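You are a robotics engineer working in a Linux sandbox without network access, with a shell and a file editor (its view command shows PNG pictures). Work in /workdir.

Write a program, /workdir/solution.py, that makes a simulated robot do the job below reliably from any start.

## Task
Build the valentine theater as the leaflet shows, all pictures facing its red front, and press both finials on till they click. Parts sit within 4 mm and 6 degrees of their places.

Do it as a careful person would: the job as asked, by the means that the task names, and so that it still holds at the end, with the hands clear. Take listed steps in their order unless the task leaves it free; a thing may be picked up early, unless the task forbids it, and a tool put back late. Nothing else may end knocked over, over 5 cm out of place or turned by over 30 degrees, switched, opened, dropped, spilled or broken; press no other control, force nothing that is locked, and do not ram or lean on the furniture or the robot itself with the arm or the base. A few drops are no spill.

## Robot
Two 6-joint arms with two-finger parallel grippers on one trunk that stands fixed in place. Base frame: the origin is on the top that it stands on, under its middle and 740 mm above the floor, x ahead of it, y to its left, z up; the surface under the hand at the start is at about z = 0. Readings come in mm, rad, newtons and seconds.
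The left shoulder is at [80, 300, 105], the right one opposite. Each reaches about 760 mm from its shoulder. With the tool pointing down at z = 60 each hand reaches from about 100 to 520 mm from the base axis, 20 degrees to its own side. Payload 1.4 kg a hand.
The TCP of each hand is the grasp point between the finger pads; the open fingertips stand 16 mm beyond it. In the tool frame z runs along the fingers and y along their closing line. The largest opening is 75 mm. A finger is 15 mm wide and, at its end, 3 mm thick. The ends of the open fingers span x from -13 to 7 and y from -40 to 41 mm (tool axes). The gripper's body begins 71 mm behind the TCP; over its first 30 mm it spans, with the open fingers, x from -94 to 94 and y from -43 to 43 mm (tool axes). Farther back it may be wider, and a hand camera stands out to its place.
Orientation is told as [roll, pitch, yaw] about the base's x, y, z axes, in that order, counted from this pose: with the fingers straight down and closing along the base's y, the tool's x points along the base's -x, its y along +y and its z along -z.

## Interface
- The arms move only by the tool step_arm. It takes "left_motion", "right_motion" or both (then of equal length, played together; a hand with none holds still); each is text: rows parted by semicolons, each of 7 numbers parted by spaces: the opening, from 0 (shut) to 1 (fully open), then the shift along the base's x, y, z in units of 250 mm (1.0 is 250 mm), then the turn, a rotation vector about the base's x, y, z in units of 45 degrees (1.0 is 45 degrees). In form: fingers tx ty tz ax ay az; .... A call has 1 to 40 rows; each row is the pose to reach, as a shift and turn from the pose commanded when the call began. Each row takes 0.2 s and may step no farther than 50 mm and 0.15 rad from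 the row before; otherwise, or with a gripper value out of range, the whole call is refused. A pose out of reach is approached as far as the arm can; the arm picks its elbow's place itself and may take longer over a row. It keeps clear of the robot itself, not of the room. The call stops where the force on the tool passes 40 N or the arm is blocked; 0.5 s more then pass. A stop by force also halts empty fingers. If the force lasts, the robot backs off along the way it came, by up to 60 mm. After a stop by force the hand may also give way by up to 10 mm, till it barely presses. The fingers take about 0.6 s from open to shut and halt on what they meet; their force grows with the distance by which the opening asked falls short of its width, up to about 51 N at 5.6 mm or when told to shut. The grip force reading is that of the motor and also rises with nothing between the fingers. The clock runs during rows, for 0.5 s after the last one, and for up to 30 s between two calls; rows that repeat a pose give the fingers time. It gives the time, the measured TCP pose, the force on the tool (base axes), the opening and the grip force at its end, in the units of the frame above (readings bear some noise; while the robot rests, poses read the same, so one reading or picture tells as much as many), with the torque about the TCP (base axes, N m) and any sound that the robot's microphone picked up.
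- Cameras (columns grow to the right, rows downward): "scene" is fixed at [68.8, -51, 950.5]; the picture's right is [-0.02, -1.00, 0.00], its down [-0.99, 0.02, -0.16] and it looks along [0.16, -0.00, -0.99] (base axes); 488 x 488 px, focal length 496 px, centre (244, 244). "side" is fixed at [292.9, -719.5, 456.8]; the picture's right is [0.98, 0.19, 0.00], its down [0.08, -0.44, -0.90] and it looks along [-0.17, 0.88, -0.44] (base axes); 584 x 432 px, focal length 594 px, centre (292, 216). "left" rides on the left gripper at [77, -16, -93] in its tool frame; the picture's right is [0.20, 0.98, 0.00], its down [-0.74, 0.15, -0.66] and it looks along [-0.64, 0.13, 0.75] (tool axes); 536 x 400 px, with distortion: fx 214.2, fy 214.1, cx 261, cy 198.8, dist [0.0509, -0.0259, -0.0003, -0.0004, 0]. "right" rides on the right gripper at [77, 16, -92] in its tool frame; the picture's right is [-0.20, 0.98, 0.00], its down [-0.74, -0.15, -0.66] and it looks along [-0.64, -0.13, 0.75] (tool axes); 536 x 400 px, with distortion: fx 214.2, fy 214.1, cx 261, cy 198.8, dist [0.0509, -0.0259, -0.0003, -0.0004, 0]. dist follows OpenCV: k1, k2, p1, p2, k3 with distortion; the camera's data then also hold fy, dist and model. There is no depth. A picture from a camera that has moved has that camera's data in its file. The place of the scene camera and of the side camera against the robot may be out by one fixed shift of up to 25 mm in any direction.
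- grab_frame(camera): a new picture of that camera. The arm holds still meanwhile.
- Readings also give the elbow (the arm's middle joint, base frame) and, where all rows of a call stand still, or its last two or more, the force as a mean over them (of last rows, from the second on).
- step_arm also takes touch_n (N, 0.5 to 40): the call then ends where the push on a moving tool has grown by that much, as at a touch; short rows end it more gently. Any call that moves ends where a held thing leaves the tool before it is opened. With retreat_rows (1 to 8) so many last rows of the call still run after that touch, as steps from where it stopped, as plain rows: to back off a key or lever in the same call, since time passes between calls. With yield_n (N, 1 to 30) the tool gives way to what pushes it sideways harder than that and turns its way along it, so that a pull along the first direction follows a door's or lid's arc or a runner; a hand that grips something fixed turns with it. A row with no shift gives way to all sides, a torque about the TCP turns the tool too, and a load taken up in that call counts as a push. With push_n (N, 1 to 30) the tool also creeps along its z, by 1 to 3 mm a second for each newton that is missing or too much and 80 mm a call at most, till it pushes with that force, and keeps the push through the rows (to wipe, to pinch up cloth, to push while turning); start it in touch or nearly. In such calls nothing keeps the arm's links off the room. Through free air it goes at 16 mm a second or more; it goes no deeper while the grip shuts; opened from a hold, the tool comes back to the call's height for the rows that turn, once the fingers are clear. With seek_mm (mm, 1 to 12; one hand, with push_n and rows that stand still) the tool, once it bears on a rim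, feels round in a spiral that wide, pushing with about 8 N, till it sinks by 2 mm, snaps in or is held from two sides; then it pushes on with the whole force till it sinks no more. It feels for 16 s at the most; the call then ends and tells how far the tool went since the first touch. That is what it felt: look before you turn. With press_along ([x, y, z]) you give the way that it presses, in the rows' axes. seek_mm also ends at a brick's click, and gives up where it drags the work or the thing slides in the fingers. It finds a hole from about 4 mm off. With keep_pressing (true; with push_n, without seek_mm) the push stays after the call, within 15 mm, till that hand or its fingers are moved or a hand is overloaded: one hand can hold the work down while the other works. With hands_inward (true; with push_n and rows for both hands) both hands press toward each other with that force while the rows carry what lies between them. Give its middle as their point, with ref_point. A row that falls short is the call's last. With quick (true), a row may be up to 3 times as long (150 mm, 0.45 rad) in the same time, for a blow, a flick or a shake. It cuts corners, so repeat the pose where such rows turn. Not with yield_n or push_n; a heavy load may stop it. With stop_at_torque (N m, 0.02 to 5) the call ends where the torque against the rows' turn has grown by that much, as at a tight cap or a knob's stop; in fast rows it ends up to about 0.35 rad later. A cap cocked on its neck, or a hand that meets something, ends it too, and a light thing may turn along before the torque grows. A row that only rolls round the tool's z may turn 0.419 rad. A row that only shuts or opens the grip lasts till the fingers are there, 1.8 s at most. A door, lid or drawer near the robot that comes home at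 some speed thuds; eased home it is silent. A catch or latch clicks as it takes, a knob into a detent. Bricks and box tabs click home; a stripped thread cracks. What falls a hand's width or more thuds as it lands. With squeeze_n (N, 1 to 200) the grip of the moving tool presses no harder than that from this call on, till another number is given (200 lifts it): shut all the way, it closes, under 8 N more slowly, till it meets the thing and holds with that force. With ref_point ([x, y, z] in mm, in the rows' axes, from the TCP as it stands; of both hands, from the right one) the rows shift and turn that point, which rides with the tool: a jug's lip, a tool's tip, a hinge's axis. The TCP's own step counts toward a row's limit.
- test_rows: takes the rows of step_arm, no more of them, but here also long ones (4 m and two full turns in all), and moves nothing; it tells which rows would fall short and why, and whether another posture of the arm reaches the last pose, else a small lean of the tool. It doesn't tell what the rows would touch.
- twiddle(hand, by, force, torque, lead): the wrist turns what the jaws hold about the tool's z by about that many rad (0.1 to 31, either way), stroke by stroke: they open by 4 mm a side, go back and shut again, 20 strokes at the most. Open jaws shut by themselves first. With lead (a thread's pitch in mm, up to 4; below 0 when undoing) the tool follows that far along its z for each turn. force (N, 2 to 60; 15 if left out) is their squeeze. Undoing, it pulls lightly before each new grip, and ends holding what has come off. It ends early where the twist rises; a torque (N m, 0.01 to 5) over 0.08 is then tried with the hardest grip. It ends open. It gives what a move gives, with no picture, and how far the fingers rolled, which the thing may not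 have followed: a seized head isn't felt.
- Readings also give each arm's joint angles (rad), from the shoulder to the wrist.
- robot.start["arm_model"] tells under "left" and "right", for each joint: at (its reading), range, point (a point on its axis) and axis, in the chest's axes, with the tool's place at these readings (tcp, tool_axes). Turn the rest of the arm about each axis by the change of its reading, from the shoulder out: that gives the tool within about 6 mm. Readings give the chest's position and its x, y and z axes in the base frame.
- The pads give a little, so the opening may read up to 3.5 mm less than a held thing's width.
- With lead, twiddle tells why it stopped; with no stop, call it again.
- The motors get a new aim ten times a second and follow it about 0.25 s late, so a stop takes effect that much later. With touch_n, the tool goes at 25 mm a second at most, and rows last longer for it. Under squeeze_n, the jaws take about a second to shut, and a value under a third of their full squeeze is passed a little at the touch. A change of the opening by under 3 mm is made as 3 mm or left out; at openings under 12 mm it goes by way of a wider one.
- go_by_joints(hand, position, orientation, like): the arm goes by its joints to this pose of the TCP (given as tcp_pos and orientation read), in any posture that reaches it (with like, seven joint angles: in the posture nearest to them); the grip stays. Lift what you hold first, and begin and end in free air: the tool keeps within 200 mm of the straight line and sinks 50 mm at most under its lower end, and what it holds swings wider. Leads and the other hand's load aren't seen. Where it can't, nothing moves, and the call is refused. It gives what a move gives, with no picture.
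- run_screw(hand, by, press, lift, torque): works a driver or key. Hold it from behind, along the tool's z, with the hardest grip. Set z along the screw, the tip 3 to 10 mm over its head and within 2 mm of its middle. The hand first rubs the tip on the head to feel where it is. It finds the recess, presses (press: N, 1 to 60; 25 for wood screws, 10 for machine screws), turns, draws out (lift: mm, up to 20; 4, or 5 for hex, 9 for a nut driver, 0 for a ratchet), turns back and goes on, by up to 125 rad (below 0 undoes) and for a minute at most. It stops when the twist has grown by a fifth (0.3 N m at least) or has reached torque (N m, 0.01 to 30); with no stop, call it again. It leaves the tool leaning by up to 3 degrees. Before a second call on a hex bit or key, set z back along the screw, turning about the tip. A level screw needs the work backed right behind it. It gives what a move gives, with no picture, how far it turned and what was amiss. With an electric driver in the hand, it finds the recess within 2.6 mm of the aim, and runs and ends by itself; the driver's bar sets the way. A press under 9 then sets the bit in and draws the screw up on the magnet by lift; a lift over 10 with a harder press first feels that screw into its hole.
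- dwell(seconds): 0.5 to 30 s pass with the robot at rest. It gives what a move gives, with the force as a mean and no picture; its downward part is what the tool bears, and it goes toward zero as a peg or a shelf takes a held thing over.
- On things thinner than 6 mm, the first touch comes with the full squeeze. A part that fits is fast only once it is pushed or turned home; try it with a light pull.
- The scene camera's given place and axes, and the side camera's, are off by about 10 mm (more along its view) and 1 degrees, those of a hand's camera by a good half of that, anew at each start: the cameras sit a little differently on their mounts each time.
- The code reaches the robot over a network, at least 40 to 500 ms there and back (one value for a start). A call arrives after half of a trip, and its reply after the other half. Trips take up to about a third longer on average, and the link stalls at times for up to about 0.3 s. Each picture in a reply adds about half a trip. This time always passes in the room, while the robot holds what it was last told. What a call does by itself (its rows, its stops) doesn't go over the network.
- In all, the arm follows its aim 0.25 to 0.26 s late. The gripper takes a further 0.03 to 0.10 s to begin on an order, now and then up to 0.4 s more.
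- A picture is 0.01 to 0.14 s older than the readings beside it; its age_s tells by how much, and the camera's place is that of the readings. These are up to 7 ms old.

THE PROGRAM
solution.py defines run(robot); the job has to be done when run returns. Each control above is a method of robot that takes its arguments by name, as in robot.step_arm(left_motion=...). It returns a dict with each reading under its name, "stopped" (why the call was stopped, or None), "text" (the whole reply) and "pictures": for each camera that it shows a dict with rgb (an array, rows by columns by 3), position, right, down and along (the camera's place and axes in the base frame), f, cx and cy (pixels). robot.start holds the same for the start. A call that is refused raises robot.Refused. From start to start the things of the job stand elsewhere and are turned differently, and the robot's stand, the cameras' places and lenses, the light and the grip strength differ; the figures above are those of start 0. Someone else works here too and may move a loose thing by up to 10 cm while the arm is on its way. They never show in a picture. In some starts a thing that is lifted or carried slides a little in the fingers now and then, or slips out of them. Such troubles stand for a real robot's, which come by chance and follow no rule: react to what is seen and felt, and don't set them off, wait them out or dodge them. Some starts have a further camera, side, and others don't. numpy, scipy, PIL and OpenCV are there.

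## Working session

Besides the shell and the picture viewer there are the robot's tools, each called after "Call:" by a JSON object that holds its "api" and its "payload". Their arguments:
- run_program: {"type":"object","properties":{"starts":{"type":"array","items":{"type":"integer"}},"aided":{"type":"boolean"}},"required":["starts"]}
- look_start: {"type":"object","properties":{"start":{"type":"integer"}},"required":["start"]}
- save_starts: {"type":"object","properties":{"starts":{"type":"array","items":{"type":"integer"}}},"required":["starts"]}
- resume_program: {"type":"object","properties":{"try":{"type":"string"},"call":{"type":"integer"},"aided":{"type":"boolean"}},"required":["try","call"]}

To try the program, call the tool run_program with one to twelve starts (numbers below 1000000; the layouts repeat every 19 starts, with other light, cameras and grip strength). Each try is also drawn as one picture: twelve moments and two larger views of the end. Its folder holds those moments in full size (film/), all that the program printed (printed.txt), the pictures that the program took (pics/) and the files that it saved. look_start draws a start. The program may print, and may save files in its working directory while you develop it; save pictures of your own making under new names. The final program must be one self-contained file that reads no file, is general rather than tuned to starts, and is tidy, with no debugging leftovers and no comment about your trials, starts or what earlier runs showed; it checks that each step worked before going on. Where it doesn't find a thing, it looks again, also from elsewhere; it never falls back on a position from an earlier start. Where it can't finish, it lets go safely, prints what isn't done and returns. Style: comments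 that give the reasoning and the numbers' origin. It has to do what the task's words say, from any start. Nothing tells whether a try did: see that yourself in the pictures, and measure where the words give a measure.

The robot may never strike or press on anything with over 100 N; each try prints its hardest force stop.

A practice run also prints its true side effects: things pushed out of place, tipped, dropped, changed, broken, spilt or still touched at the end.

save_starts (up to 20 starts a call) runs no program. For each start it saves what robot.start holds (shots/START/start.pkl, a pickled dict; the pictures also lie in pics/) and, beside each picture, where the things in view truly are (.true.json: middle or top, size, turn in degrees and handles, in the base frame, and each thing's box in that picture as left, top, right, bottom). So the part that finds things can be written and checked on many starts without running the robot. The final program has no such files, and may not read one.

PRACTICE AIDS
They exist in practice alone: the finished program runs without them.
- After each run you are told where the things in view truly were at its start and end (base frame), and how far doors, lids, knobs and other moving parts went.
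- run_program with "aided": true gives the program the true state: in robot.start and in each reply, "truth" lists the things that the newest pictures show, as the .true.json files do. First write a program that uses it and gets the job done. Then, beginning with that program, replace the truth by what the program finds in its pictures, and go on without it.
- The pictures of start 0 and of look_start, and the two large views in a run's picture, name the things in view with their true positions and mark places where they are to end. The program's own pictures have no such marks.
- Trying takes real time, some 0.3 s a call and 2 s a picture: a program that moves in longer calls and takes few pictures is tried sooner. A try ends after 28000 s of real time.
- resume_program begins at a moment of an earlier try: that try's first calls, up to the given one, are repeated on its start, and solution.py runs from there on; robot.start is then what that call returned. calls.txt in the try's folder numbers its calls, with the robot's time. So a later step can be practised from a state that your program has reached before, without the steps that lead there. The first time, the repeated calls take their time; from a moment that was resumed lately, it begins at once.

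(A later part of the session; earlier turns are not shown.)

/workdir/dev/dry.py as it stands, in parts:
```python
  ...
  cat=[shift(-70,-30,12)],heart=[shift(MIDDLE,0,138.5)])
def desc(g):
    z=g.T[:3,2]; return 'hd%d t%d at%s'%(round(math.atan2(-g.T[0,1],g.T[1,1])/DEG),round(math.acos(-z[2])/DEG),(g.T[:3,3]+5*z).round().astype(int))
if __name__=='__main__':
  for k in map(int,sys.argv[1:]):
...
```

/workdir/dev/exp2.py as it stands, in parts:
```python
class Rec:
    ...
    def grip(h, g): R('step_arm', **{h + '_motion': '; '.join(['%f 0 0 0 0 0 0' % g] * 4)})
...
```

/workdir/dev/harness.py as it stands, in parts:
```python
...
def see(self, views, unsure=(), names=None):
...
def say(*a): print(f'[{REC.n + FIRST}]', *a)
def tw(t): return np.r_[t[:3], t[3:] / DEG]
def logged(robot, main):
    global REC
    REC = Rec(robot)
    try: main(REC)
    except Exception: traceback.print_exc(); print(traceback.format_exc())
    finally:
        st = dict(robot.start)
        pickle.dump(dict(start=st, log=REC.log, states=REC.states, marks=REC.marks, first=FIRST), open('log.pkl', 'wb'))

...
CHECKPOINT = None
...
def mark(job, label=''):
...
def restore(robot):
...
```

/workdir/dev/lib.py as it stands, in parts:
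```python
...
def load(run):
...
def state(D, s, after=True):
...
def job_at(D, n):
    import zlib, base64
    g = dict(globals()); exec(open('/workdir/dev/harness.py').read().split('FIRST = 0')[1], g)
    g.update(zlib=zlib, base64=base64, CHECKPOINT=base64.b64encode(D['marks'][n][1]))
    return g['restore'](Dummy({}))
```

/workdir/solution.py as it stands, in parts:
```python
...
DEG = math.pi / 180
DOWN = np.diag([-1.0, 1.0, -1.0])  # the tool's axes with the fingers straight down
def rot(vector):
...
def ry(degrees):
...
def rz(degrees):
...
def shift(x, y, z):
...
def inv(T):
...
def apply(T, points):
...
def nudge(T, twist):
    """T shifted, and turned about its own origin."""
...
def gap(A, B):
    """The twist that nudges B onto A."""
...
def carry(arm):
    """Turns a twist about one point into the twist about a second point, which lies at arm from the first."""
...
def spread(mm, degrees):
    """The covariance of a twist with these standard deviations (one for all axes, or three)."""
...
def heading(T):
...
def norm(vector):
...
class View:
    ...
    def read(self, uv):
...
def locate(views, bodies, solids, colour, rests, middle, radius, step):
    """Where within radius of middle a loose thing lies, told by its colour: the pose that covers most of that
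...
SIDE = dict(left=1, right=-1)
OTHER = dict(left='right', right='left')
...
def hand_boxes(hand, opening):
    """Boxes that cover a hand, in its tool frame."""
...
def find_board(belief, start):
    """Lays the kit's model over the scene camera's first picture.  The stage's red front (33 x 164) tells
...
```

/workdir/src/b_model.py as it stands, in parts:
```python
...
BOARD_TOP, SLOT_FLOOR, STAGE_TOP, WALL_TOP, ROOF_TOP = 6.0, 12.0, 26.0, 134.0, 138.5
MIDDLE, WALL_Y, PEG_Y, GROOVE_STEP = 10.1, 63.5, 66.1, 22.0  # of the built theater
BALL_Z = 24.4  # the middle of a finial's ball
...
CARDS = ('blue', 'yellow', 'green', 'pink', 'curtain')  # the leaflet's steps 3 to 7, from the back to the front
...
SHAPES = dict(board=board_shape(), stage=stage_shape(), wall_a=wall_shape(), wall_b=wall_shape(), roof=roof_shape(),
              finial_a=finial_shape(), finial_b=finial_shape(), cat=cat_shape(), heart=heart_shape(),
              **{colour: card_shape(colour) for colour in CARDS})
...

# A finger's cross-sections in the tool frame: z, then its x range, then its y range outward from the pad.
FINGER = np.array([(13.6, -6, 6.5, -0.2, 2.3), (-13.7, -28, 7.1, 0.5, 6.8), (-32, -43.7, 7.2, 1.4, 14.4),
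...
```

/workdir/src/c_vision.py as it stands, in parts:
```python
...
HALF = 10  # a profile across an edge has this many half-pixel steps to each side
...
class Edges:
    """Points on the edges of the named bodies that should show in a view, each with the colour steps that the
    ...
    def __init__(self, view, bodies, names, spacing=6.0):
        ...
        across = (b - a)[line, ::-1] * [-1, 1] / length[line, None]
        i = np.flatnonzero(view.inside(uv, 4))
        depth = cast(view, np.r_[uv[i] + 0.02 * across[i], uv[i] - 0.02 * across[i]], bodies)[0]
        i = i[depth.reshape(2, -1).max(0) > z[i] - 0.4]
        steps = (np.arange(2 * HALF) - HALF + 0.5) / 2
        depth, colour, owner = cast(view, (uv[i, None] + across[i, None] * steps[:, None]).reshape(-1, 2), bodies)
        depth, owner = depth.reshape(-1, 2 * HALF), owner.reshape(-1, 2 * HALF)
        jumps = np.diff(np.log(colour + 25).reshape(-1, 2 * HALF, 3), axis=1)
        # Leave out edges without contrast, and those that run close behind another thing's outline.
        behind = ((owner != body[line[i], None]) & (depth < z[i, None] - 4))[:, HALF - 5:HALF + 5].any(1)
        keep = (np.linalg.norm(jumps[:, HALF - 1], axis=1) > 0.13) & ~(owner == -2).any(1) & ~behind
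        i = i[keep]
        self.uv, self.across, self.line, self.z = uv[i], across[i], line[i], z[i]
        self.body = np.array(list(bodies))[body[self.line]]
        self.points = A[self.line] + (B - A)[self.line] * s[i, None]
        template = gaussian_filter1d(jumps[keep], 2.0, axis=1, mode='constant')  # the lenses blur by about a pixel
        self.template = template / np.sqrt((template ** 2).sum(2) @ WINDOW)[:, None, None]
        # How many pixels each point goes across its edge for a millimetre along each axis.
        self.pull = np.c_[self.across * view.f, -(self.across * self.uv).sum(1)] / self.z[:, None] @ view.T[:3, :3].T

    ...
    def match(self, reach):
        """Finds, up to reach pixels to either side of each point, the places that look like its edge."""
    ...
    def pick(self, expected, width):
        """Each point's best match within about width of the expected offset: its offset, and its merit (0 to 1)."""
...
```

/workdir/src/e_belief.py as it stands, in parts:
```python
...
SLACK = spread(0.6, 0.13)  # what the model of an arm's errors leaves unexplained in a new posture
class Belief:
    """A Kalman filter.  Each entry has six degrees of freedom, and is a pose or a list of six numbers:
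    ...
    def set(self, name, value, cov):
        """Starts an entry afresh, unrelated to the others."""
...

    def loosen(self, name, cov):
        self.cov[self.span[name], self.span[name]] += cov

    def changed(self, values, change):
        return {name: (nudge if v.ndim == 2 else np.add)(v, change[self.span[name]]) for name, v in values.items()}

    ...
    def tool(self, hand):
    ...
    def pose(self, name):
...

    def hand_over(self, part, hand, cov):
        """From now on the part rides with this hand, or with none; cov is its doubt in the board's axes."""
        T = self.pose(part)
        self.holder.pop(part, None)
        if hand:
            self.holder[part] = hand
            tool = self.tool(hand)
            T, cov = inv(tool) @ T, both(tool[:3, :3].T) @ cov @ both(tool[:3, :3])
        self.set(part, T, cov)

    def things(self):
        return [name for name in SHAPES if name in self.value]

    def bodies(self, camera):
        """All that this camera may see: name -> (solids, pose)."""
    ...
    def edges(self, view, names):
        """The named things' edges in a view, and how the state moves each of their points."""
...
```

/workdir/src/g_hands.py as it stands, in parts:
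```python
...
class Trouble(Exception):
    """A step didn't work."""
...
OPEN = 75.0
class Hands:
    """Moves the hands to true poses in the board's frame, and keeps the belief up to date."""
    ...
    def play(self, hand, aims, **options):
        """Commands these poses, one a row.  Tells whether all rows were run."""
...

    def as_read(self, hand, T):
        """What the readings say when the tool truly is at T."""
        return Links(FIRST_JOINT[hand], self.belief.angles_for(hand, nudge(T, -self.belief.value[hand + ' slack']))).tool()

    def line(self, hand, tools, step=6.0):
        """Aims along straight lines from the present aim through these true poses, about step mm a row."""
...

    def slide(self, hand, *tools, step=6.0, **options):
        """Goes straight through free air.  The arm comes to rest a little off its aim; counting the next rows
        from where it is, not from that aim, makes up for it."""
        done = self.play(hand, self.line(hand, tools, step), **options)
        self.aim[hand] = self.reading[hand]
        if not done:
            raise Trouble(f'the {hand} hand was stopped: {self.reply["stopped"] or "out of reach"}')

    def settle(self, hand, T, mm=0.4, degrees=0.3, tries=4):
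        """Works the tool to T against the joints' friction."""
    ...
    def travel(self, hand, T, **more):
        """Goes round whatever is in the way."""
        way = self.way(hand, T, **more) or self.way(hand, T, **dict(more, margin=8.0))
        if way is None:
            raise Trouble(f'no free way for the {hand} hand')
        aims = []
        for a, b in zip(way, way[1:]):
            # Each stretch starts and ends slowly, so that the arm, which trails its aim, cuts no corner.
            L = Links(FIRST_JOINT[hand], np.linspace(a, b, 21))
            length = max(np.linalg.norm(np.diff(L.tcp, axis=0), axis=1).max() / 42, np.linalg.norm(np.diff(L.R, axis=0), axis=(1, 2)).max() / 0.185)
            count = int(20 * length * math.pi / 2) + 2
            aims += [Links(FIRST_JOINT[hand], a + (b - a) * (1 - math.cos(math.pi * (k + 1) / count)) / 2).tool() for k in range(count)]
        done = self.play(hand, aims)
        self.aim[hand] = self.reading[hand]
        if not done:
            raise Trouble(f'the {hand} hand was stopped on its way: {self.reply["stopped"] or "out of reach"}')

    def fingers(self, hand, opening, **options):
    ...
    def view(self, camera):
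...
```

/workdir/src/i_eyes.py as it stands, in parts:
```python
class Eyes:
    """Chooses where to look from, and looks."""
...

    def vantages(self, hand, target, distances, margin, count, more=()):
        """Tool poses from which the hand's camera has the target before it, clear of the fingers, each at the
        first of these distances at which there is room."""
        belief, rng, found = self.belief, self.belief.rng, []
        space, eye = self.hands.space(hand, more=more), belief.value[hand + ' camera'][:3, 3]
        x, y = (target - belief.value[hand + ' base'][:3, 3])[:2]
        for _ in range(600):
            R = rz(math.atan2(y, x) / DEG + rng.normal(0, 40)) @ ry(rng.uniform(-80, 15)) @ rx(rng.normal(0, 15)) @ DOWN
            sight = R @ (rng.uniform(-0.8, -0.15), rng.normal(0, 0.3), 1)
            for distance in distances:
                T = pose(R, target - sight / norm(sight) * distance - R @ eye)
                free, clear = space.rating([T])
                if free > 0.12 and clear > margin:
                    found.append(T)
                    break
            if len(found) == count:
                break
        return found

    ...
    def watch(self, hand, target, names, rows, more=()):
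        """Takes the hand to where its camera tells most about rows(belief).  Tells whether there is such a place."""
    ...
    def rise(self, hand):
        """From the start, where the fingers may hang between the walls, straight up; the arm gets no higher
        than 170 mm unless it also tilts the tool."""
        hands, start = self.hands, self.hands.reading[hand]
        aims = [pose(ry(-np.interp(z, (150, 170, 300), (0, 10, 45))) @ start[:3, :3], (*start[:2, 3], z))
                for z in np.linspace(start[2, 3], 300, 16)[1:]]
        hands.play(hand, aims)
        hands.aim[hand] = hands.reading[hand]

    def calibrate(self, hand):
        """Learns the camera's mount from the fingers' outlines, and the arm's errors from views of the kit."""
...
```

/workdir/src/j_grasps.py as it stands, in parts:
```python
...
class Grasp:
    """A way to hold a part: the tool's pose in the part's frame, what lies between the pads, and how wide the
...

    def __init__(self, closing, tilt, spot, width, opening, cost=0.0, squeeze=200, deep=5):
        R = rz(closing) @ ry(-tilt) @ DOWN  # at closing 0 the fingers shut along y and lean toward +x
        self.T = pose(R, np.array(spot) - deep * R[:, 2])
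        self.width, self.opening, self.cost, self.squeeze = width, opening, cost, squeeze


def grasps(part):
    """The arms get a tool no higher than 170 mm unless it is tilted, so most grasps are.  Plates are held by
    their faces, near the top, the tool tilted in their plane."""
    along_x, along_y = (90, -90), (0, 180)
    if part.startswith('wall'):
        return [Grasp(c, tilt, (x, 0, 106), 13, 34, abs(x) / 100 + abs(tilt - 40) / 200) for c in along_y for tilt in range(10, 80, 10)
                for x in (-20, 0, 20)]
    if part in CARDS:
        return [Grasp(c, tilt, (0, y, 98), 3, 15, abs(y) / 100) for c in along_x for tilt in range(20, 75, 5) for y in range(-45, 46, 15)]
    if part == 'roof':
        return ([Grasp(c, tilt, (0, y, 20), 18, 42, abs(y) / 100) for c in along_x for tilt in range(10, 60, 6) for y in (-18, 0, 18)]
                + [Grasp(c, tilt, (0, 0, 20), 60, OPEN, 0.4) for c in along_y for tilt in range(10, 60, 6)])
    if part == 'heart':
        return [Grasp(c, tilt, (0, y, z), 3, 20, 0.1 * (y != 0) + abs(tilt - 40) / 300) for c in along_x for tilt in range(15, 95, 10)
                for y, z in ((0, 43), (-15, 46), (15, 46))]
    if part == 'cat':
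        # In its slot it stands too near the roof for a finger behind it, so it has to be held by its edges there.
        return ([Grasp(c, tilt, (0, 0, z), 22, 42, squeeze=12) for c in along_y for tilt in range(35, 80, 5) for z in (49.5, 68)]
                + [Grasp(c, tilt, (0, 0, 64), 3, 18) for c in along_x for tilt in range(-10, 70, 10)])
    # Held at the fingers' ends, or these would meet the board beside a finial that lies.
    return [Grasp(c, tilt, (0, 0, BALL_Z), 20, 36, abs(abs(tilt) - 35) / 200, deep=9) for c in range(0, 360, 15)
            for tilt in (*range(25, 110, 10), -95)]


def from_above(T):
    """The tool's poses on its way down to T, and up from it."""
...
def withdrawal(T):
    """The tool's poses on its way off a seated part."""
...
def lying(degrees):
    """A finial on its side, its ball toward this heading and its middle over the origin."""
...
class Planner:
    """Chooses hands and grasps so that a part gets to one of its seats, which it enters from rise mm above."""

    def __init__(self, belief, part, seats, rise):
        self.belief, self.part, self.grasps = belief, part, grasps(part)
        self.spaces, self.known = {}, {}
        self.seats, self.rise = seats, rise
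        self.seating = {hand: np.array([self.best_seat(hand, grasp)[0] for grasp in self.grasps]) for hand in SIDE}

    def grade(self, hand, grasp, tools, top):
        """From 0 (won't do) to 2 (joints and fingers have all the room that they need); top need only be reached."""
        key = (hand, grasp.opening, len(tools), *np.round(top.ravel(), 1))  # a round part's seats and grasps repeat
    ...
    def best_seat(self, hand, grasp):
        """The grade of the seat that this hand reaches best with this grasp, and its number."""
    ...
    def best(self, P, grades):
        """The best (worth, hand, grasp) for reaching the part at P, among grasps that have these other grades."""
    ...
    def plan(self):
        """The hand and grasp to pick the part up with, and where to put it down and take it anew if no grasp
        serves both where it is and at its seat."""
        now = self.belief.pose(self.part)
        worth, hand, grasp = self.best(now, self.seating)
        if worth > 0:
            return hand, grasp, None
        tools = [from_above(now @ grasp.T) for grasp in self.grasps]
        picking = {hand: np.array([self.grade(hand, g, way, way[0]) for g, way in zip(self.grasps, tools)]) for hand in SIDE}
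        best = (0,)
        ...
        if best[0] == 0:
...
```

View /workdir/tmp/a.png

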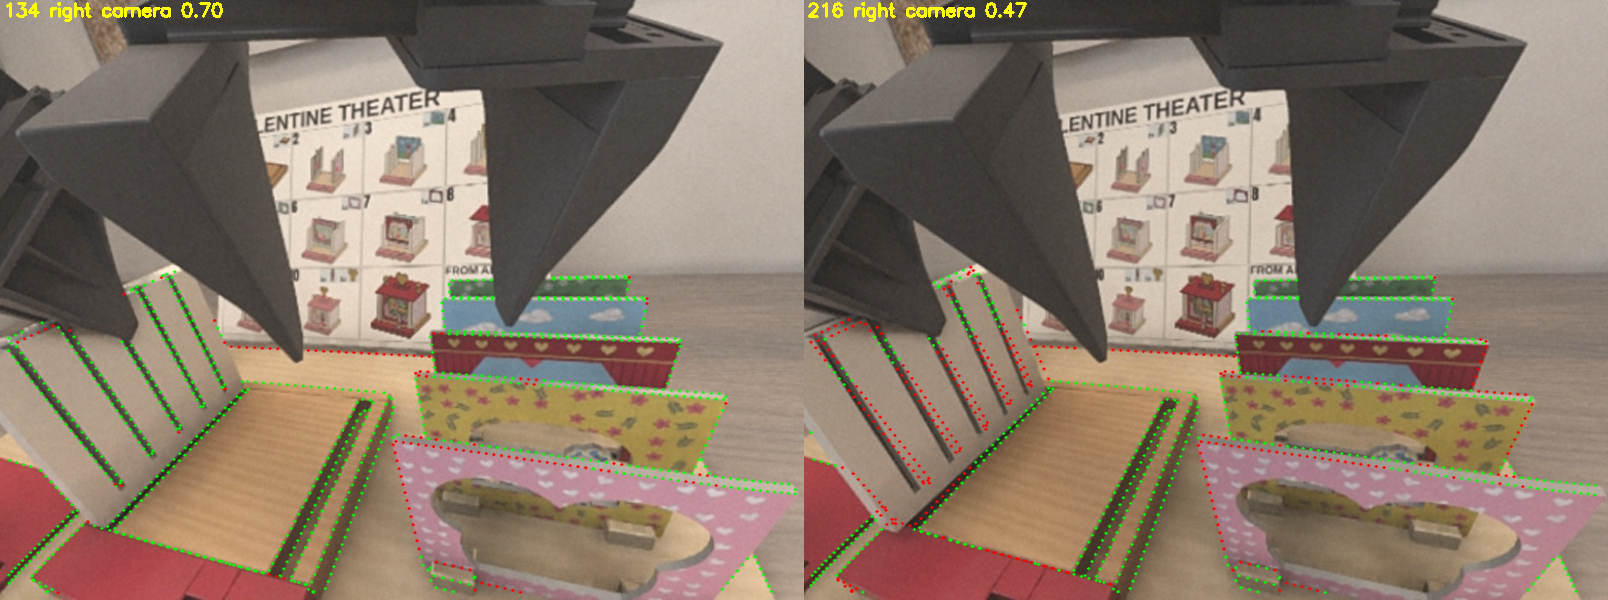

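```bash
cd /workdir; python3 - <<'EOF'
s=open('src/e_belief.py').read()
a=s.index("    def hand_over"); b=s.index("    def things")
s=s[:a]+'''    def put(self, part, T, cov):
        """The part now stands by itself at T."""
        self.holder.pop(part, None)
        self.set(part, T, cov)

    def forget(self, part):
        self.holder.pop(part, None)
        self.value.pop(part, None)

'''+s[b:]
s=s.replace('''    def loosen(self, name, cov):
        self.cov[self.span[name], self.span[name]] += cov
''','''    def loosen(self, names, cov, pivot=None):
        """These things may have moved as one, by a twist about pivot (the first one's origin) with this spread."""
        G = np.zeros((len(self.cov), 6))
        for name in names:
            G[self.span[name]] = carry(self.value[name][:3, 3] - (self.value[names[0]][:3, 3] if pivot is None else pivot))
        self.cov = self.cov + G @ cov @ G.T
''')
open('src/e_belief.py','w').write(s)

s=open('src/g_hands.py').read()
s=s.replace('''        """Goes straight through free air.  The arm comes to rest a little off its aim; counting the next rows
        from where it is, not from that aim, makes up for it."""
        done = self.play(hand, self.line(hand, tools, step), **options)
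        self.aim[hand] = self.reading[hand]
        if not done:
            raise Trouble(f'the {hand} hand was stopped: {self.reply["stopped"] or "out of reach"}')
''','''        """Goes straight through free air."""
        self.glide(hand, self.line(hand, tools, step), **options)
''')
s=s.replace('''    def as_read(self''','''    def glide(self, hand, aims):
        """Plays aims in free air.  The arm comes to rest a little off its aim, about half of it by chance;
        counting the next rows from nearer to where it is makes up for the other half."""
        if not self.play(hand, aims):
            raise Trouble(f'the {hand} hand was stopped: {self.reply["stopped"] or "out of reach"}')
        self.aim[hand] = nudge(self.aim[hand], 0.6 * gap(self.reading[hand], self.aim[hand]))

    def as_read(self''')
s=s.replace("def slide(self, hand, *tools, step=6.0, **options):","def slide(self, hand, *tools, step=6.0):").replace("self.line(hand, tools, step), **options)","self.line(hand, tools, step))")
s=s.replace('''        done = self.play(hand, aims)
        self.aim[hand] = self.reading[hand]
        if not done:
            raise Trouble(f'the {hand} hand was stopped on its way: {self.reply["stopped"] or "out of reach"}')
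''','''        self.glide(hand, aims)

    def lift(self, hand):
        """The upward force on the tool (N)."""
        return self.reply[hand + '_ft_force'][2]
''')
open('src/g_hands.py','w').write(s)

s=open('src/i_eyes.py').read()
s=s.replace('''    def vantages''','''    def follow(self, part, *cameras):
        """Looks at a part that may have slid or been pushed.  Two fits are made, one that keeps near where it
        was and one that reaches wide; the wide one has to be clearly better.  Gives the part's fit."""
        belief, views = self.belief, [self.hands.view(camera) for camera in cameras]
        pivot = PADS if part in belief.holder else None
        wide = copy.deepcopy(belief)
        wide.loosen([part], spread((3, 0.5, 3), (1.5, 4, 1.5)) if part in belief.holder else spread(3, 3), pivot)
        belief.loosen([part], spread(0.15, 0.15), pivot)
        fit, wide_fit = belief.see(views, [part])[part], wide.see(views, [part])[part]
        if wide_fit[0] > fit[0] + 0.07 and wide_fit[1] > 0.6 * fit[1]:
            belief.value, belief.cov, fit = wide.value, wide.cov, wide_fit
        return fit

    def vantages''')
s=s.replace('''        hands.play(hand, aims)
        hands.aim[hand] = hands.reading[hand]
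''','''        hands.play(hand, aims)
''')
open('src/i_eyes.py','w').write(s)

s=open('src/b_model.py').read()
s=s.replace("# A finger's cross-sections","PADS = np.array([0, 0, 5.0])  # the middle between the pads, in the tool frame\n# A finger's cross-sections")
open('src/b_model.py','w').write(s)

s=open('src/j_grasps.py').read()
s=s.replace("squeeze=200, deep=5):","squeeze=200, deep=5, frame=np.eye(3)):").replace("R = rz(closing) @ ry(-tilt) @ DOWN  #","R = frame @ rz(closing) @ ry(-tilt) @ DOWN  #")
s=s.replace("self.width, self.opening, self.cost, self.squeeze = width, opening, cost, squeeze","self.spot, self.width, self.opening, self.cost, self.squeeze = spot, width, opening, cost, squeeze")
s=s.replace('''    return [Grasp(c, tilt, (0, 0, BALL_Z), 20, 36, abs(abs(tilt) - 35) / 200, deep=9) for c in range(0, 360, 15)
            for tilt in (*range(25, 110, 10), -95)]
''','''    # End to end, a lying one can only be moved.
    return ([Grasp(c, tilt, (0, 0, BALL_Z), 20, 36, abs(abs(tilt) - 35) / 200, deep=9) for c in range(0, 360, 15)
             for tilt in (*range(25, 130, 10), *range(-115, -40, 10) * (c == 180))]
            + [Grasp(c, tilt, (0, 0, 17), 34, 50, 0.3, deep=9, frame=ry(-84.4)) for c in along_x for tilt in range(-15, 46, 15)])
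'''.replace("*range(-115, -40, 10) * (c == 180))","*(range(-115, -40, 10) if c == 180 else ()))"))
open('src/j_grasps.py','w').write(s)
EOF
cat > src/k_job.py <<'EOF'


# ---------------------------------------------------------------- the job

STEPS = ('wall_a', 'wall_b', *CARDS, 'roof', 'finial_a', 'finial_b', 'cat', 'heart')  # as in the leaflet
# The parts that have no holder: their colour, the poses that they can lie in, and where the kit has them.
LOOSE = dict(roof=('red', [pose(rz(a), (0, 0, BOARD_TOP)) for a in range(-90, 90, 3)], (-88, 200)),
             **{part: ('gold', [shift(0, 0, BOARD_TOP)] + [lying(a) for a in range(0, 360, 15)], (-100, -125))
                for part in ('finial_a', 'finial_b')})
# Offsets (x, y, turn in degrees) to try when a part stays on its slot's rim, which takes it from about 1 mm off.
PECKS = [(0, 0, 0), (0, 0, 0), (0.8, 0, 0), (-0.8, 0, 0), (0, 0.8, 0), (0, -0.8, 0), (0, 0, 0.7), (0, 0, -0.7),
         (1.2, 1.2, 0), (-1.2, -1.2, 0), (1.2, -1.2, 0), (-1.2, 1.2, 0), (2, 0, 0), (-2, 0, 0), (0, 2, 0), (0, -2, 0)]


class Place:
    """Where a part is to go: its possible poses as the belief has them now, the things that these depend on,
    and how far above them it first meets a rim."""

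    def __init__(self, poses, anchors, depth):
        self.poses, self.anchors, self.depth = poses, anchors, depth
        self.rise = depth + 14


def seat_of(belief, part):
    """The part's place in the theater.  The right wall is turned round, so that its grooves face inward."""
    at = belief.pose

    def across(x, y, z):
        """The frame midway between this point of the left wall and its mirror image on the right one."""
        left, right = apply(at('wall_b'), (x, y, z)), apply(at('wall_a'), (-x, y, z))
        return pose(rz(math.atan2(right[0] - left[0], left[1] - right[1]) / DEG), (left + right) / 2)

    height, walls = WALL_TOP - SLOT_FLOOR, ['wall_a', 'wall_b']
    if part in walls:
        T = shift(MIDDLE, WALL_Y, SLOT_FLOOR) if part == 'wall_b' else pose(rz(180), (MIDDLE, -WALL_Y, SLOT_FLOOR))
        return Place(lambda: [at('stage') @ T], ['stage'], STAGE_TOP - SLOT_FLOOR)
    if part in CARDS:
        x, depth = GROOVE_STEP * (2 - CARDS.index(part)), WALL_TOP - STAGE_TOP
        return Place(lambda: [across(x, -0.8, height) @ shift(0, 0, -depth)], walls, depth)
    if part == 'roof':
        return Place(lambda: [across(0, PEG_Y - WALL_Y, height) @ pose(rz(a)) for a in (0, 180)], walls, 18)
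    if part == 'cat':
        return Place(lambda: [at('stage') @ shift(-70.05, -30, SLOT_FLOOR)], ['stage'], STAGE_TOP - SLOT_FLOOR)
    if part == 'heart':  # the roof may lie either way round, but the heart is to face the front
        return Place(lambda: [at('roof') @ pose(rz(180 * (at('roof')[0, :3] @ at('stage')[0, :3] < 0)), (0, 0, 4.5))], ['roof'], 15.5)
    wall = 'wall_b' if part == 'finial_a' else 'wall_a'
    return Place(lambda: [pose(rz(a), apply(at(wall), (0, PEG_Y - WALL_Y, ROOF_TOP - SLOT_FLOOR))) for a in range(0, 360, 15)], [wall], 13.5)


class Job:
    def __init__(self, robot):
        self.belief = Belief()
        self.hands = Hands(robot, self.belief)
        self.eyes = Eyes(self.hands)
        self.origin, self.built = None, ['stage']

    def prepare(self):
        self.origin = find_board(self.belief, self.hands.robot.start)
        for hand in SIDE:
            self.eyes.rise(hand)
        for hand in SIDE:
            self.eyes.calibrate(hand)
            self.park(hand)

    def park(self, hand):
        """High up and off to the side, out of the other arm's way and the scene camera's view."""
        T = self.origin @ pose(rz(35 * SIDE[hand]) @ ry(-40) @ DOWN, (300, 480 * SIDE[hand], 280))
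        if norm(gap(T, self.belief.tool(hand))[:3]) > 30:
            self.hands.travel(hand, T)
            self.hands.fingers(hand, OPEN)

    def spot(self, part, views, middle, radius):
        """Finds a loose part by its colour, and then by its edges."""
        belief, (colour, rests, _) = self.belief, LOOSE[part]
        T, score = locate(views, lambda camera: {name: body for name, body in belief.bodies(camera).items() if name != part},
                          SHAPES[part].solids, colour, rests, middle, radius, 3 if part == 'roof' else 2)
        say('spot', part, round(score, 2), T[:3, 3], round(heading(T)), 'lying' if T[2, 2] < 0.5 else '')
        if score > 0.35:
            belief.put(part, T, spread((2.5, 2.5, 0.1), (0.1, 0.1, 2 if part == 'roof' else 10)))
            belief.see(views, [part])
        return score > 0.35

    def survey(self):
        """With both arms out of the way, finds the loose parts anew."""
        belief = self.belief
        for hand in SIDE:
            self.park(hand)
        loose = {part: belief.pose(part)[:2, 3] if part in belief.value else LOOSE[part][2] for part in LOOSE if part not in self.built}
        for part in loose:
            belief.forget(part)
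        views = [self.hands.view('scene')]
        belief.see(views)
        for part, middle in loose.items():
            self.spot(part, views, middle, 150)

    def take(self, part, hand, grasp):
        belief, hands = self.belief, self.hands
        hands.grip[hand] = grasp.opening
        hands.travel(hand, from_above(belief.pose(part) @ grasp.T)[0])
        for k in range(3):
            before = belief.pose(part)
            fit = self.eyes.follow(part, hand)
            say('approach', part, np.round(fit, 2), tw(gap(belief.pose(part), before)))
            hands.settle(hand, from_above(belief.pose(part) @ grasp.T)[k], mm=1.0, degrees=0.7, tries=3)
        T = inv(belief.tool(hand)) @ belief.pose(part)
        width = hands.fingers(hand, 0, squeeze_n=grasp.squeeze)
        say('width', width, hands.reply[hand + '_grasp_force'], hands.reply[hand + '_ft_force'], tw(gap(T, inv(grasp.T))))
        if not max(1.0, grasp.width - 4) < width < grasp.width + 3:
            hands.fingers(hand, grasp.opening)
            hands.slide(hand, shift(0, 0, 26) @ belief.tool(hand))
            raise Trouble(f'the fingers closed to {width:.0f} mm on the {part}')
        # The pads center the part between them and turn it flat against them.
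        x, _, z = apply(T, grasp.spot)
        belief.holder[part] = hand
        belief.set(part, pose(rot(np.cross(T[:3, :3] @ grasp.T[:3, 1], (0, 1, 0))) @ T[:3, :3], (x, 0, z)) @ inv(shift(*grasp.spot)), spread(0, 0))
        belief.loosen([part], spread((0.7, 0.3, 0.7), (0.6, 0.8, 0.6)), PADS)
        hands.slide(hand, shift(0, 0, 26) @ belief.tool(hand))
        before = belief.value[part]
        say('lifted', np.round(self.eyes.follow(part, hand), 2), tw(gap(belief.value[part], before)), belief.opening[hand])

    def feel(self, part, hand, seat, heights, limit):
        """Lowers the part toward these heights over the seat, till it pushes with limit newtons.  It gives way
        sideways by half of what it is pushed aside.  Tells how high it then is."""
        belief, hands = self.belief, self.hands
        free, log = hands.lift(hand), []
        for height in heights:
            goal = shift(0, 0, height) @ seat
            aside = gap(belief.pose(part), goal) * (1, 1, 0, 1, 1, 1)
            if not hands.play(hand, hands.line(hand, [nudge(goal, 0.4 * aside) @ inv(belief.value[part])], 3)):
                raise Trouble(f'the {hand} hand was stopped: {hands.reply["stopped"] or "out of reach"}')
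            log.append((round(float(belief.pose(part)[2, 3] - seat[2, 3]), 1), round(hands.lift(hand) - free, 1)))
            if hands.lift(hand) - free > limit:
                break
        say('feel', log[-6:], 'max', max(f for _, f in log), tw(gap(belief.pose(part), seat)))
        return belief.pose(part)[2, 3] - seat[2, 3]

    def ease(self, hand, up=0.0):
        """Takes the push off."""
        self.hands.play(hand, [shift(0, 0, up) @ self.hands.reading[hand]])

    def jolt(self):
        """The stage stands loose, so a touch may have shifted all that is built, and each part within its play."""
        self.belief.loosen(self.built, spread((0.3, 0.3, 0), (0, 0, 0.15)))
        for part in self.built[1:]:
            self.belief.loosen([part], spread((0.1, 0.1, 0), (0.05, 0.03, 0.03)))

    def bring(self, part, hand, grasp, place):
        """Carries the part over its place and has the other hand look on.  Gives the number of the pose taken."""
        belief, hands = self.belief, self.hands
        held = copy.copy(grasp)
        held.T = inv(belief.value[part])
        grade, k = Planner(belief, part, place).best_seat(hand, held)
        say('bring', round(grade, 2), k)
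        hands.travel(hand, shift(0, 0, place.rise) @ place.poses()[k] @ held.T)
        self.eyes.follow(part, hand)

        def rows(trial):
            """How the state shifts the part's corners against what it is to meet."""
            own = trial.rows(part)
            return np.concatenate([(own - carry(trial.pose(part)[:3, 3] - trial.pose(anchor)[:3, 3]) @ trial.rows(anchor))
                                   * np.c_[[1, 1, 0.5, 25, 25, 50 * (not part.startswith('finial'))]] for anchor in place.anchors])

        below = [(tool, ranges) for tool in withdrawal(place.poses()[k] @ held.T)[::3] + [shift(0, 0, place.rise / 2) @ place.poses()[k] @ held.T]
                 for ranges in hand_boxes(hand, grasp.opening)]
        mouth = place.poses()[k][:3, 3] + (0, 0, place.depth + 5)
        say('watch', self.eyes.watch(OTHER[hand], mouth, [part, *place.anchors], rows, below))
        return k

    def enter(self, part, hand, place, k):
        """Gets the part's foot past the rim, by light touches: over some 6 N it would turn in the fingers."""
        belief, hands, depth = self.belief, self.hands, place.depth
        hands.slide(hand, shift(0, 0, depth + 8) @ place.poses()[k] @ inv(belief.value[part]))
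        for x, y, turn in PECKS:
            before = belief.value[part]
            fit = self.eyes.follow(part, *SIDE)
            say('hover', (x, y, turn), np.round(fit, 2), 'moved', tw(gap(belief.value[part], before)), 'off', tw(gap(belief.pose(part), place.poses()[k])))
            seat = shift(x, y, 0) @ place.poses()[k] @ pose(rz(turn))
            for height in (5, 3.2, 1.8):
                hands.slide(hand, shift(0, 0, depth + height) @ seat @ inv(belief.value[part]))
            say('   at', tw(gap(belief.pose(part), seat)))
            height = self.feel(part, hand, seat, depth - np.arange(0, 6.1, 1.2), 4.5)
            self.jolt()
            if height < depth - 4:
                return
            self.ease(hand, 6)
        raise Trouble(f"the {part} doesn't go into its place")

    def lower(self, part, hand, place, k):
        """Slides the part home, till it rests on what is under it."""
        belief = self.belief
        for attempt in range(4):
            seat = place.poses()[k]
            now = belief.pose(part)[2, 3] - seat[2, 3]
            self.feel(part, hand, seat, [*np.arange(now - 4, 4, -5), *np.arange(min(now - 1, 3), -5, -1.5)], 5 + 2 * attempt)
            self.ease(hand)
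            self.jolt()
            belief.loosen([hand + ' slack'], spread(0.7, 0.3))
            fit = self.eyes.follow(part, *SIDE)
            off = gap(belief.pose(part), place.poses()[k])
            say('lowered', np.round(fit, 2), tw(off))
            if off[2] < 1.5:
                return
        raise Trouble(f'the {part} sticks {off[2]:.0f} mm above its place')

    def press(self, part, hand, place, k):
        belief, hands = self.belief, self.hands
        seat, free = place.poses()[k], hands.lift(hand)
        for step in range(30):
            hands.play(hand, [shift(0, 0, -1.5) @ hands.aim[hand]])
            say('press', tw(gap(belief.pose(part), seat)), np.array(hands.reply[hand + '_ft_force']), [(k, v) for k, v in hands.reply.items() if 'click' in k + str(v) and k != 'text'])
            if 'click' in hands.reply['text'] or hands.lift(hand) - free > 32 or hands.reply['stopped']:
                break
        self.ease(hand)
        self.jolt()

    def let_go(self, part, hand, grasp, T):
        belief, hands = self.belief, self.hands
        hands.fingers(hand, grasp.opening)
        belief.put(part, T, spread((0.35, 0.35, 0.15), (0.15, 0.15, 0.3)))
        hands.slide(hand, *withdrawal(belief.tool(hand))[1:])
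        fit = self.eyes.follow(part, *SIDE)
        say('left', part, np.round(fit, 2), tw(gap(belief.pose(part), T)))

    def fit(self, part):
        """One step of the leaflet."""
        belief = self.belief
        for _ in range(3):
            self.survey()
            mark(self, part)
            place = seat_of(belief, part)
            hand, grasp, rest = Planner(belief, part, place).plan()
            say('PLAN', part, hand, desc(grasp), None if rest is None else (rest[:2, 3], round(heading(rest))))
            if rest is not None:
                place = Place(lambda: [rest], ['board'], 12 * (part in ('cat', 'heart')))
            self.take(part, hand, grasp)
            k = self.bring(part, hand, grasp, place)
            mark(self, part + ' over')
            if place.depth:
                self.enter(part, hand, place, k)
            else:
                self.eyes.follow(part, *SIDE)
            (self.press if rest is None and part.startswith('finial') else self.lower)(part, hand, place, k)
            self.let_go(part, hand, grasp, place.poses()[k] if place.depth else pose(place.poses()[k][:3, :3], (*belief.pose(part)[:2, 3], rest[2, 3])))
            if rest is None:
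                self.built.append(part)
                return
EOF
python3 - <<'EOF'
s=open('/workdir/src/j_grasps.py').read()
s=s.replace('''    """Chooses hands and grasps so that a part gets to one of its seats, which it enters from rise mm above."""

    def __init__(self, belief, part, seats, rise):''','''    """Chooses hands and grasps so that a part gets to its place, which it enters from above."""

    def __init__(self, belief, part, place):''')
s=s.replace('''        self.seats, self.rise = seats, rise
        self.seating = {hand: np.array([self.best_seat(hand, grasp)[0] for grasp in self.grasps]) for hand in SIDE}
''','''        self.seats, self.rise = place.poses(), place.rise
''')
s=s.replace('''        worth, hand, grasp = self.best(now, self.seating)''','''        seating = {hand: np.array([self.best_seat(hand, grasp)[0] for grasp in self.grasps]) for hand in SIDE}
        worth, hand, grasp = self.best(now, seating)''').replace("self.seating","seating")
open('/workdir/src/j_grasps.py','w').write(s)
s=open('/workdir/dev/harness.py').read()
s=s.replace("def tw(t)","""def desc(g):
    z=g.T[:3,2]; return 'hd%d t%d at%s'%(round(math.atan2(-g.T[0,1],g.T[1,1])/DEG),round(math.acos(-z[2])/DEG),tuple(g.spot))
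def tw(t)""")
open('/workdir/dev/harness.py','w').write(s)
EOF
cat > dev/full.py <<'EOF'
def main(robot):
    if CHECKPOINT: J = restore(robot)
    else: J = Job(robot); J.prepare()
    for part in STEPS:
        if part not in J.built:
            J.fit(part); say('cpu', round(time.process_time()))
    for h in SIDE: J.park(h)
def run(robot): logged(robot, main)
EOF
python3 dev/build.py dev/harness.py dev/full.py; python3 -m pyflakes solution.py 2>&1 | head
```

```text
python3.13: No module named pyflakes
```

Call:
{"api": "run_program", "payload": {"starts": [3]}}

```text
start 3: the program ran to its end; ended at 110 s after 46 calls; force stops 0; side effects: th wall0 is still touched; picture: runs/008_start3/film.png
truly, at the start (base frame, mm): grooved side wall middle [367.0, 190.0, 76.0], turned -90.0 degrees; grooved side wall middle [367.0, 270.0, 76.0], turned -90.0 degrees; red scenery card middle [343.0, -155.0, 60.0], turned -90.0 degrees; pink scenery card middle [267.0, -155.0, 60.0], turned -90.0 degrees; green scenery card middle [419.0, -155.0, 60.0], turned -90.0 degrees; yellow scenery card middle [305.0, -155.0, 60.0], turned -90.0 degrees; blue scenery card middle [384.0, -155.0, 60.0], turned -90.0 degrees; theater roof middle [207.0, 240.0, 17.0], turned -90.0 degrees; gold heart crest middle [195.0, -222.0, 35.0], turned -90.0 degrees; cat actor figure middle [195.0, -148.0, 43.0], turned -90.0 degrees; gold finial middle [220.0, -85.0, 23.0], turned -90.0 degrees; gold finial middle [168.0, -85.0, 23.0], turned -90.0 degrees; tea towel middle [293.0, 477.0, 22.0], its own corners [[429.0, 491.0, 1.0], [309.0, 539.0, 1.0], [166.0, 393.0, 1.0], [273.0, 530.0, 30.0]], 20% lying open; theater stage middle [293.0, 40.0, 16.0], turned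 -90.0 degrees; theater board middle [295.0, 40.0, 10.0], turned -90.0 degrees; theater leaflet middle [565.0, 29.0, 133.0], turned -91.0 degrees
truly, at the end (base frame, mm): grooved side wall middle [158.0, 21.0, 77.0], turned 178.0 degrees; grooved side wall middle [367.0, 270.0, 76.0], turned -90.0 degrees; red scenery card middle [343.0, -155.0, 60.0], turned -90.0 degrees; pink scenery card middle [267.0, -155.0, 60.0], turned -90.0 degrees; green scenery card middle [419.0, -155.0, 60.0], turned -90.0 degrees; yellow scenery card middle [305.0, -155.0, 60.0], turned -90.0 degrees; blue scenery card middle [384.0, -155.0, 60.0], turned -90.0 degrees; theater roof middle [207.0, 240.0, 17.0], turned -90.0 degrees; gold heart crest middle [195.0, -222.0, 35.0], turned -90.0 degrees; cat actor figure middle [195.0, -148.0, 43.0], turned -90.0 degrees; gold finial middle [220.0, -85.0, 23.0], turned -90.0 degrees; gold finial middle [168.0, -85.0, 23.0], turned -90.0 degrees; theater stage middle [293.0, 40.0, 16.0], turned -90.0 degrees; theater board middle [295.0, 40.0, 10.0], turned -90.0 degrees; theater leaflet middle [565.0, 29.0, 133.0], turned -91.0 degrees
5.    6.] 0 
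[23] mark wall_a
[23] PLAN wall_a left hd0 t40 at(0, 0, 106) (array([-136.31,  -21.33]), -92)
[25] approach wall_a [  0.3 181. ] [ 0.06  0.08  0.09 -0.02 -0.2  -0.07]
[27] approach wall_a [  0.32 229.  ] [ 0.04 -0.04  0.15  0.07 -0.14 -0.06]
[29] approach wall_a [  0.31 249.  ] [ 0.07 -0.09  0.14 -0.08  0.02  0.04]
[31] width 12.6 57.1 [-0.1, -1.0, 1.5] [-0.12  0.33  0.51  0.12  0.02 -0.13]
[33] lifted [  0.27 235.  ] [-0.73  0.41  0.15 -0.2  -0.46  0.09] 12.6
[33] bring 2 0
[36] watch True
[36] mark wall_a over
[45] feel [(4.2, 0.1), (3.0, -0.4), (1.9, 0.0), (0.8, 3.5), (0.6, 4.5), (0.1, 8.2)] max 8.2 [-1.19  2.49  0.13  0.29  0.17  0.1 ]
Traceback (most recent call last):
  File "solution.py", line 1577, in logged
    try: main(REC)
         ~~~~^^^^^
  File "solution.py", line 1608, in main
    J.fit(part); say('cpu', round(time.process_time()))
    ~~~~~^^^^^^
  File "solution.py", line 1534, in fit
    (self.press if rest is None and part.startswith('finial') else self.lower)(part, hand, place, k)
    ~~~~~~~~~~~~~~~~~~~~~~~~~~~~~~~~~~~~~~~~~~~~~~~~~~~~~~~~~~~~~~~~~~~~~~~~~~^^^^^^^^^^^^^^^^^^^^^^
  File "solution.py", line 1489, in lower
    belief.loosen([hand + ' slack'], spread(0.7, 0.3))
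    ~~~~~~~~~~~~~^^^^^^^^^^^^^^^^^^^^^^^^^^^^^^^^^^^^^
  File "solution.py", line 633, in loosen
    G[self.span[name]] = carry(self.value[name][:3, 3] - (self.value[names[0]][:3, 3] if pivot is None else pivot))
                               ~~~~~~~~~~~~~~~~^^^^^^^
IndexError: too many indices for array: array is 1-dimensional, but 2 were indexed
Traceback (most recent call last):
  File "solution.py", line 1577, in logged
    try: main(REC)
         ~~~~^^^^^
  File "solution.py", line 1608, in main
    J.fit(part); say('cpu', round(time.process_time()))
    ~~~~~^^^^^^
  File "solution.py", line 1534, in fit
    (self.press if rest is None and part.startswith('finial') else self.lower)(part, hand, place, k)
    ~~~~~~~~~~~~~~~~~~~~~~~~~~~~~~~~~~~~~~~~~~~~~~~~~~~~~~~~~~~~~~~~~~~~~~~~~~^^^^^^^^^^^^^^^^^^^^^^
  File "solution.py", line 1489, in lower
    belief.loosen([hand + ' slack'], spread(0.7, 0.3))
    ~~~~~~~~~~~~~^^^^^^^^^^^^^^^^^^^^^^^^^^^^^^^^^^^^^
  File "solution.py", line 633, in loosen
    G[self.span[name]] = carry(self.value[name][:3, 3] - (self.value[names[0]][:3, 3] if pivot is None else pivot))
                               ~~~~~~~~~~~~~~~~^^^^^^^
IndexError: too many indices for array: array is 1-dimensional, but 2 were indexed
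```

```bash
cd /workdir; python3 - <<'EOF'
s=open('src/e_belief.py').read()
s=s.replace('''    def changed(self''','''    def strain(self, hand):
        """A push bends the arm beyond its motors, which the readings don't show."""
        self.cov[self.span[hand + ' slack'], self.span[hand + ' slack']] += SLACK

    def changed(self''')
open('src/e_belief.py','w').write(s)
s=open('src/k_job.py').read()
s=s.replace("belief.loosen([hand + ' slack'], spread(0.7, 0.3))","belief.strain(hand)")
s=s.replace("            if hands.lift(hand) - free > limit:\n","            if hands.lift(hand) - free > (limit if belief.pose(part)[2, 3] - seat[2, 3] > 1.2 else 2.5):\n")
open('src/k_job.py','w').write(s)
s=open('dev/harness.py').read()
s=s.replace("traceback.print_exc(); print(traceback.format_exc())","print(traceback.format_exc(limit=-3))")
open('dev/harness.py','w').write(s)
s=open('src/c_vision.py').read()
s=s.replace("        template = gaussian_filter1d(jumps","        self.crowd = (np.linalg.norm(jumps[keep], axis=2) > 0.1).sum(1)\n        template = gaussian_filter1d(jumps")
open('src/c_vision.py','w').write(s)
EOF
cat > dev/t24.py <<'EOF'
exec(open('/workdir/dev/lib.py').read())
R=[]
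for run in ('006','008','005_start8'):
    D=load(run)
    for s in D['states'][-22:]:
        if s['names']: continue
        b,vs=state(D,s)
        for v in vs:
            if v.name[0]=='s': continue
            E=Edges(v,b.bodies(v.name),b.things())
            if not len(E.uv): continue
            E.match(3); d,m=E.pick(np.zeros(len(E.uv)),1.0)
            R+=list(zip(E.body,E.crowd,m,d))
for body in ('wall','stage','board','cat','pink','finial','roof','heart'):
    print(body,[(c,len(x),round(float(np.mean([r[2] for r in x])),2)) for c in range(1,10) for x in [[r for r in R if r[0].startswith(body) and min(r[1],9)==c]] if x])
EOF
python3 dev/t24.py
```

```text
wall [(1, 2845, 0.63), (2, 6140, 0.79), (3, 937, 0.37), (4, 1474, 0.47), (5, 1041, 0.24), (6, 425, 0.21), (7, 515, 0.06), (8, 247, 0.19), (9, 124, 0.08)]
stage [(1, 3819, 0.66), (2, 1523, 0.61), (3, 387, 0.62), (4, 105, 0.51), (5, 36, 0.57), (6, 4, 0.17)]
board [(1, 3269, 0.45), (2, 1701, 0.46), (3, 106, 0.37), (4, 35, 0.23), (6, 1, 0.37)]
cat [(1, 628, 0.46), (2, 695, 0.4), (3, 397, 0.43), (4, 156, 0.41), (5, 36, 0.44), (6, 17, 0.58), (7, 3, 0.5), (8, 2, 0.19)]
pink [(1, 856, 0.52), (2, 623, 0.47), (3, 132, 0.41), (4, 95, 0.4), (5, 4, 0.24)]
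finial [(1, 88, 0.81), (2, 51, 0.77), (3, 30, 0.76), (4, 18, 0.15), (5, 10, 0.19), (6, 2, 0.38)]
roof [(1, 55, 0.9), (2, 122, 0.87), (3, 8, 0.57)]
heart [(1, 325, 0.37), (2, 342, 0.48), (3, 74, 0.37), (4, 25, 0.33), (5, 8, 0.33)]
```

```bash
cd /workdir; python3 - <<'EOF'
s=open('src/c_vision.py').read()
s=s.replace("        self.crowd = (np.linalg.norm(jumps[keep], axis=2) > 0.1).sum(1)\n","")
s=s.replace("        # Leave out edges without contrast, and those that run close behind another thing's outline.\n","        # Leave out edges without contrast, those in a crowd, and those that run close behind another thing's outline.\n")
s=s.replace("        keep = (np.linalg.norm(jumps[:, HALF - 1], axis=1) > 0.13) & ~(owner == -2).any(1) & ~behind\n","        sizes = np.linalg.norm(jumps, axis=2)\n        keep = (sizes[:, HALF - 1] > 0.13) & ((sizes > 0.1).sum(1) < 5) & ~(owner == -2).any(1) & ~behind\n")
open('src/c_vision.py','w').write(s)
EOF
python3 dev/build.py dev/harness.py dev/full.py
```

```text
(no output)
```

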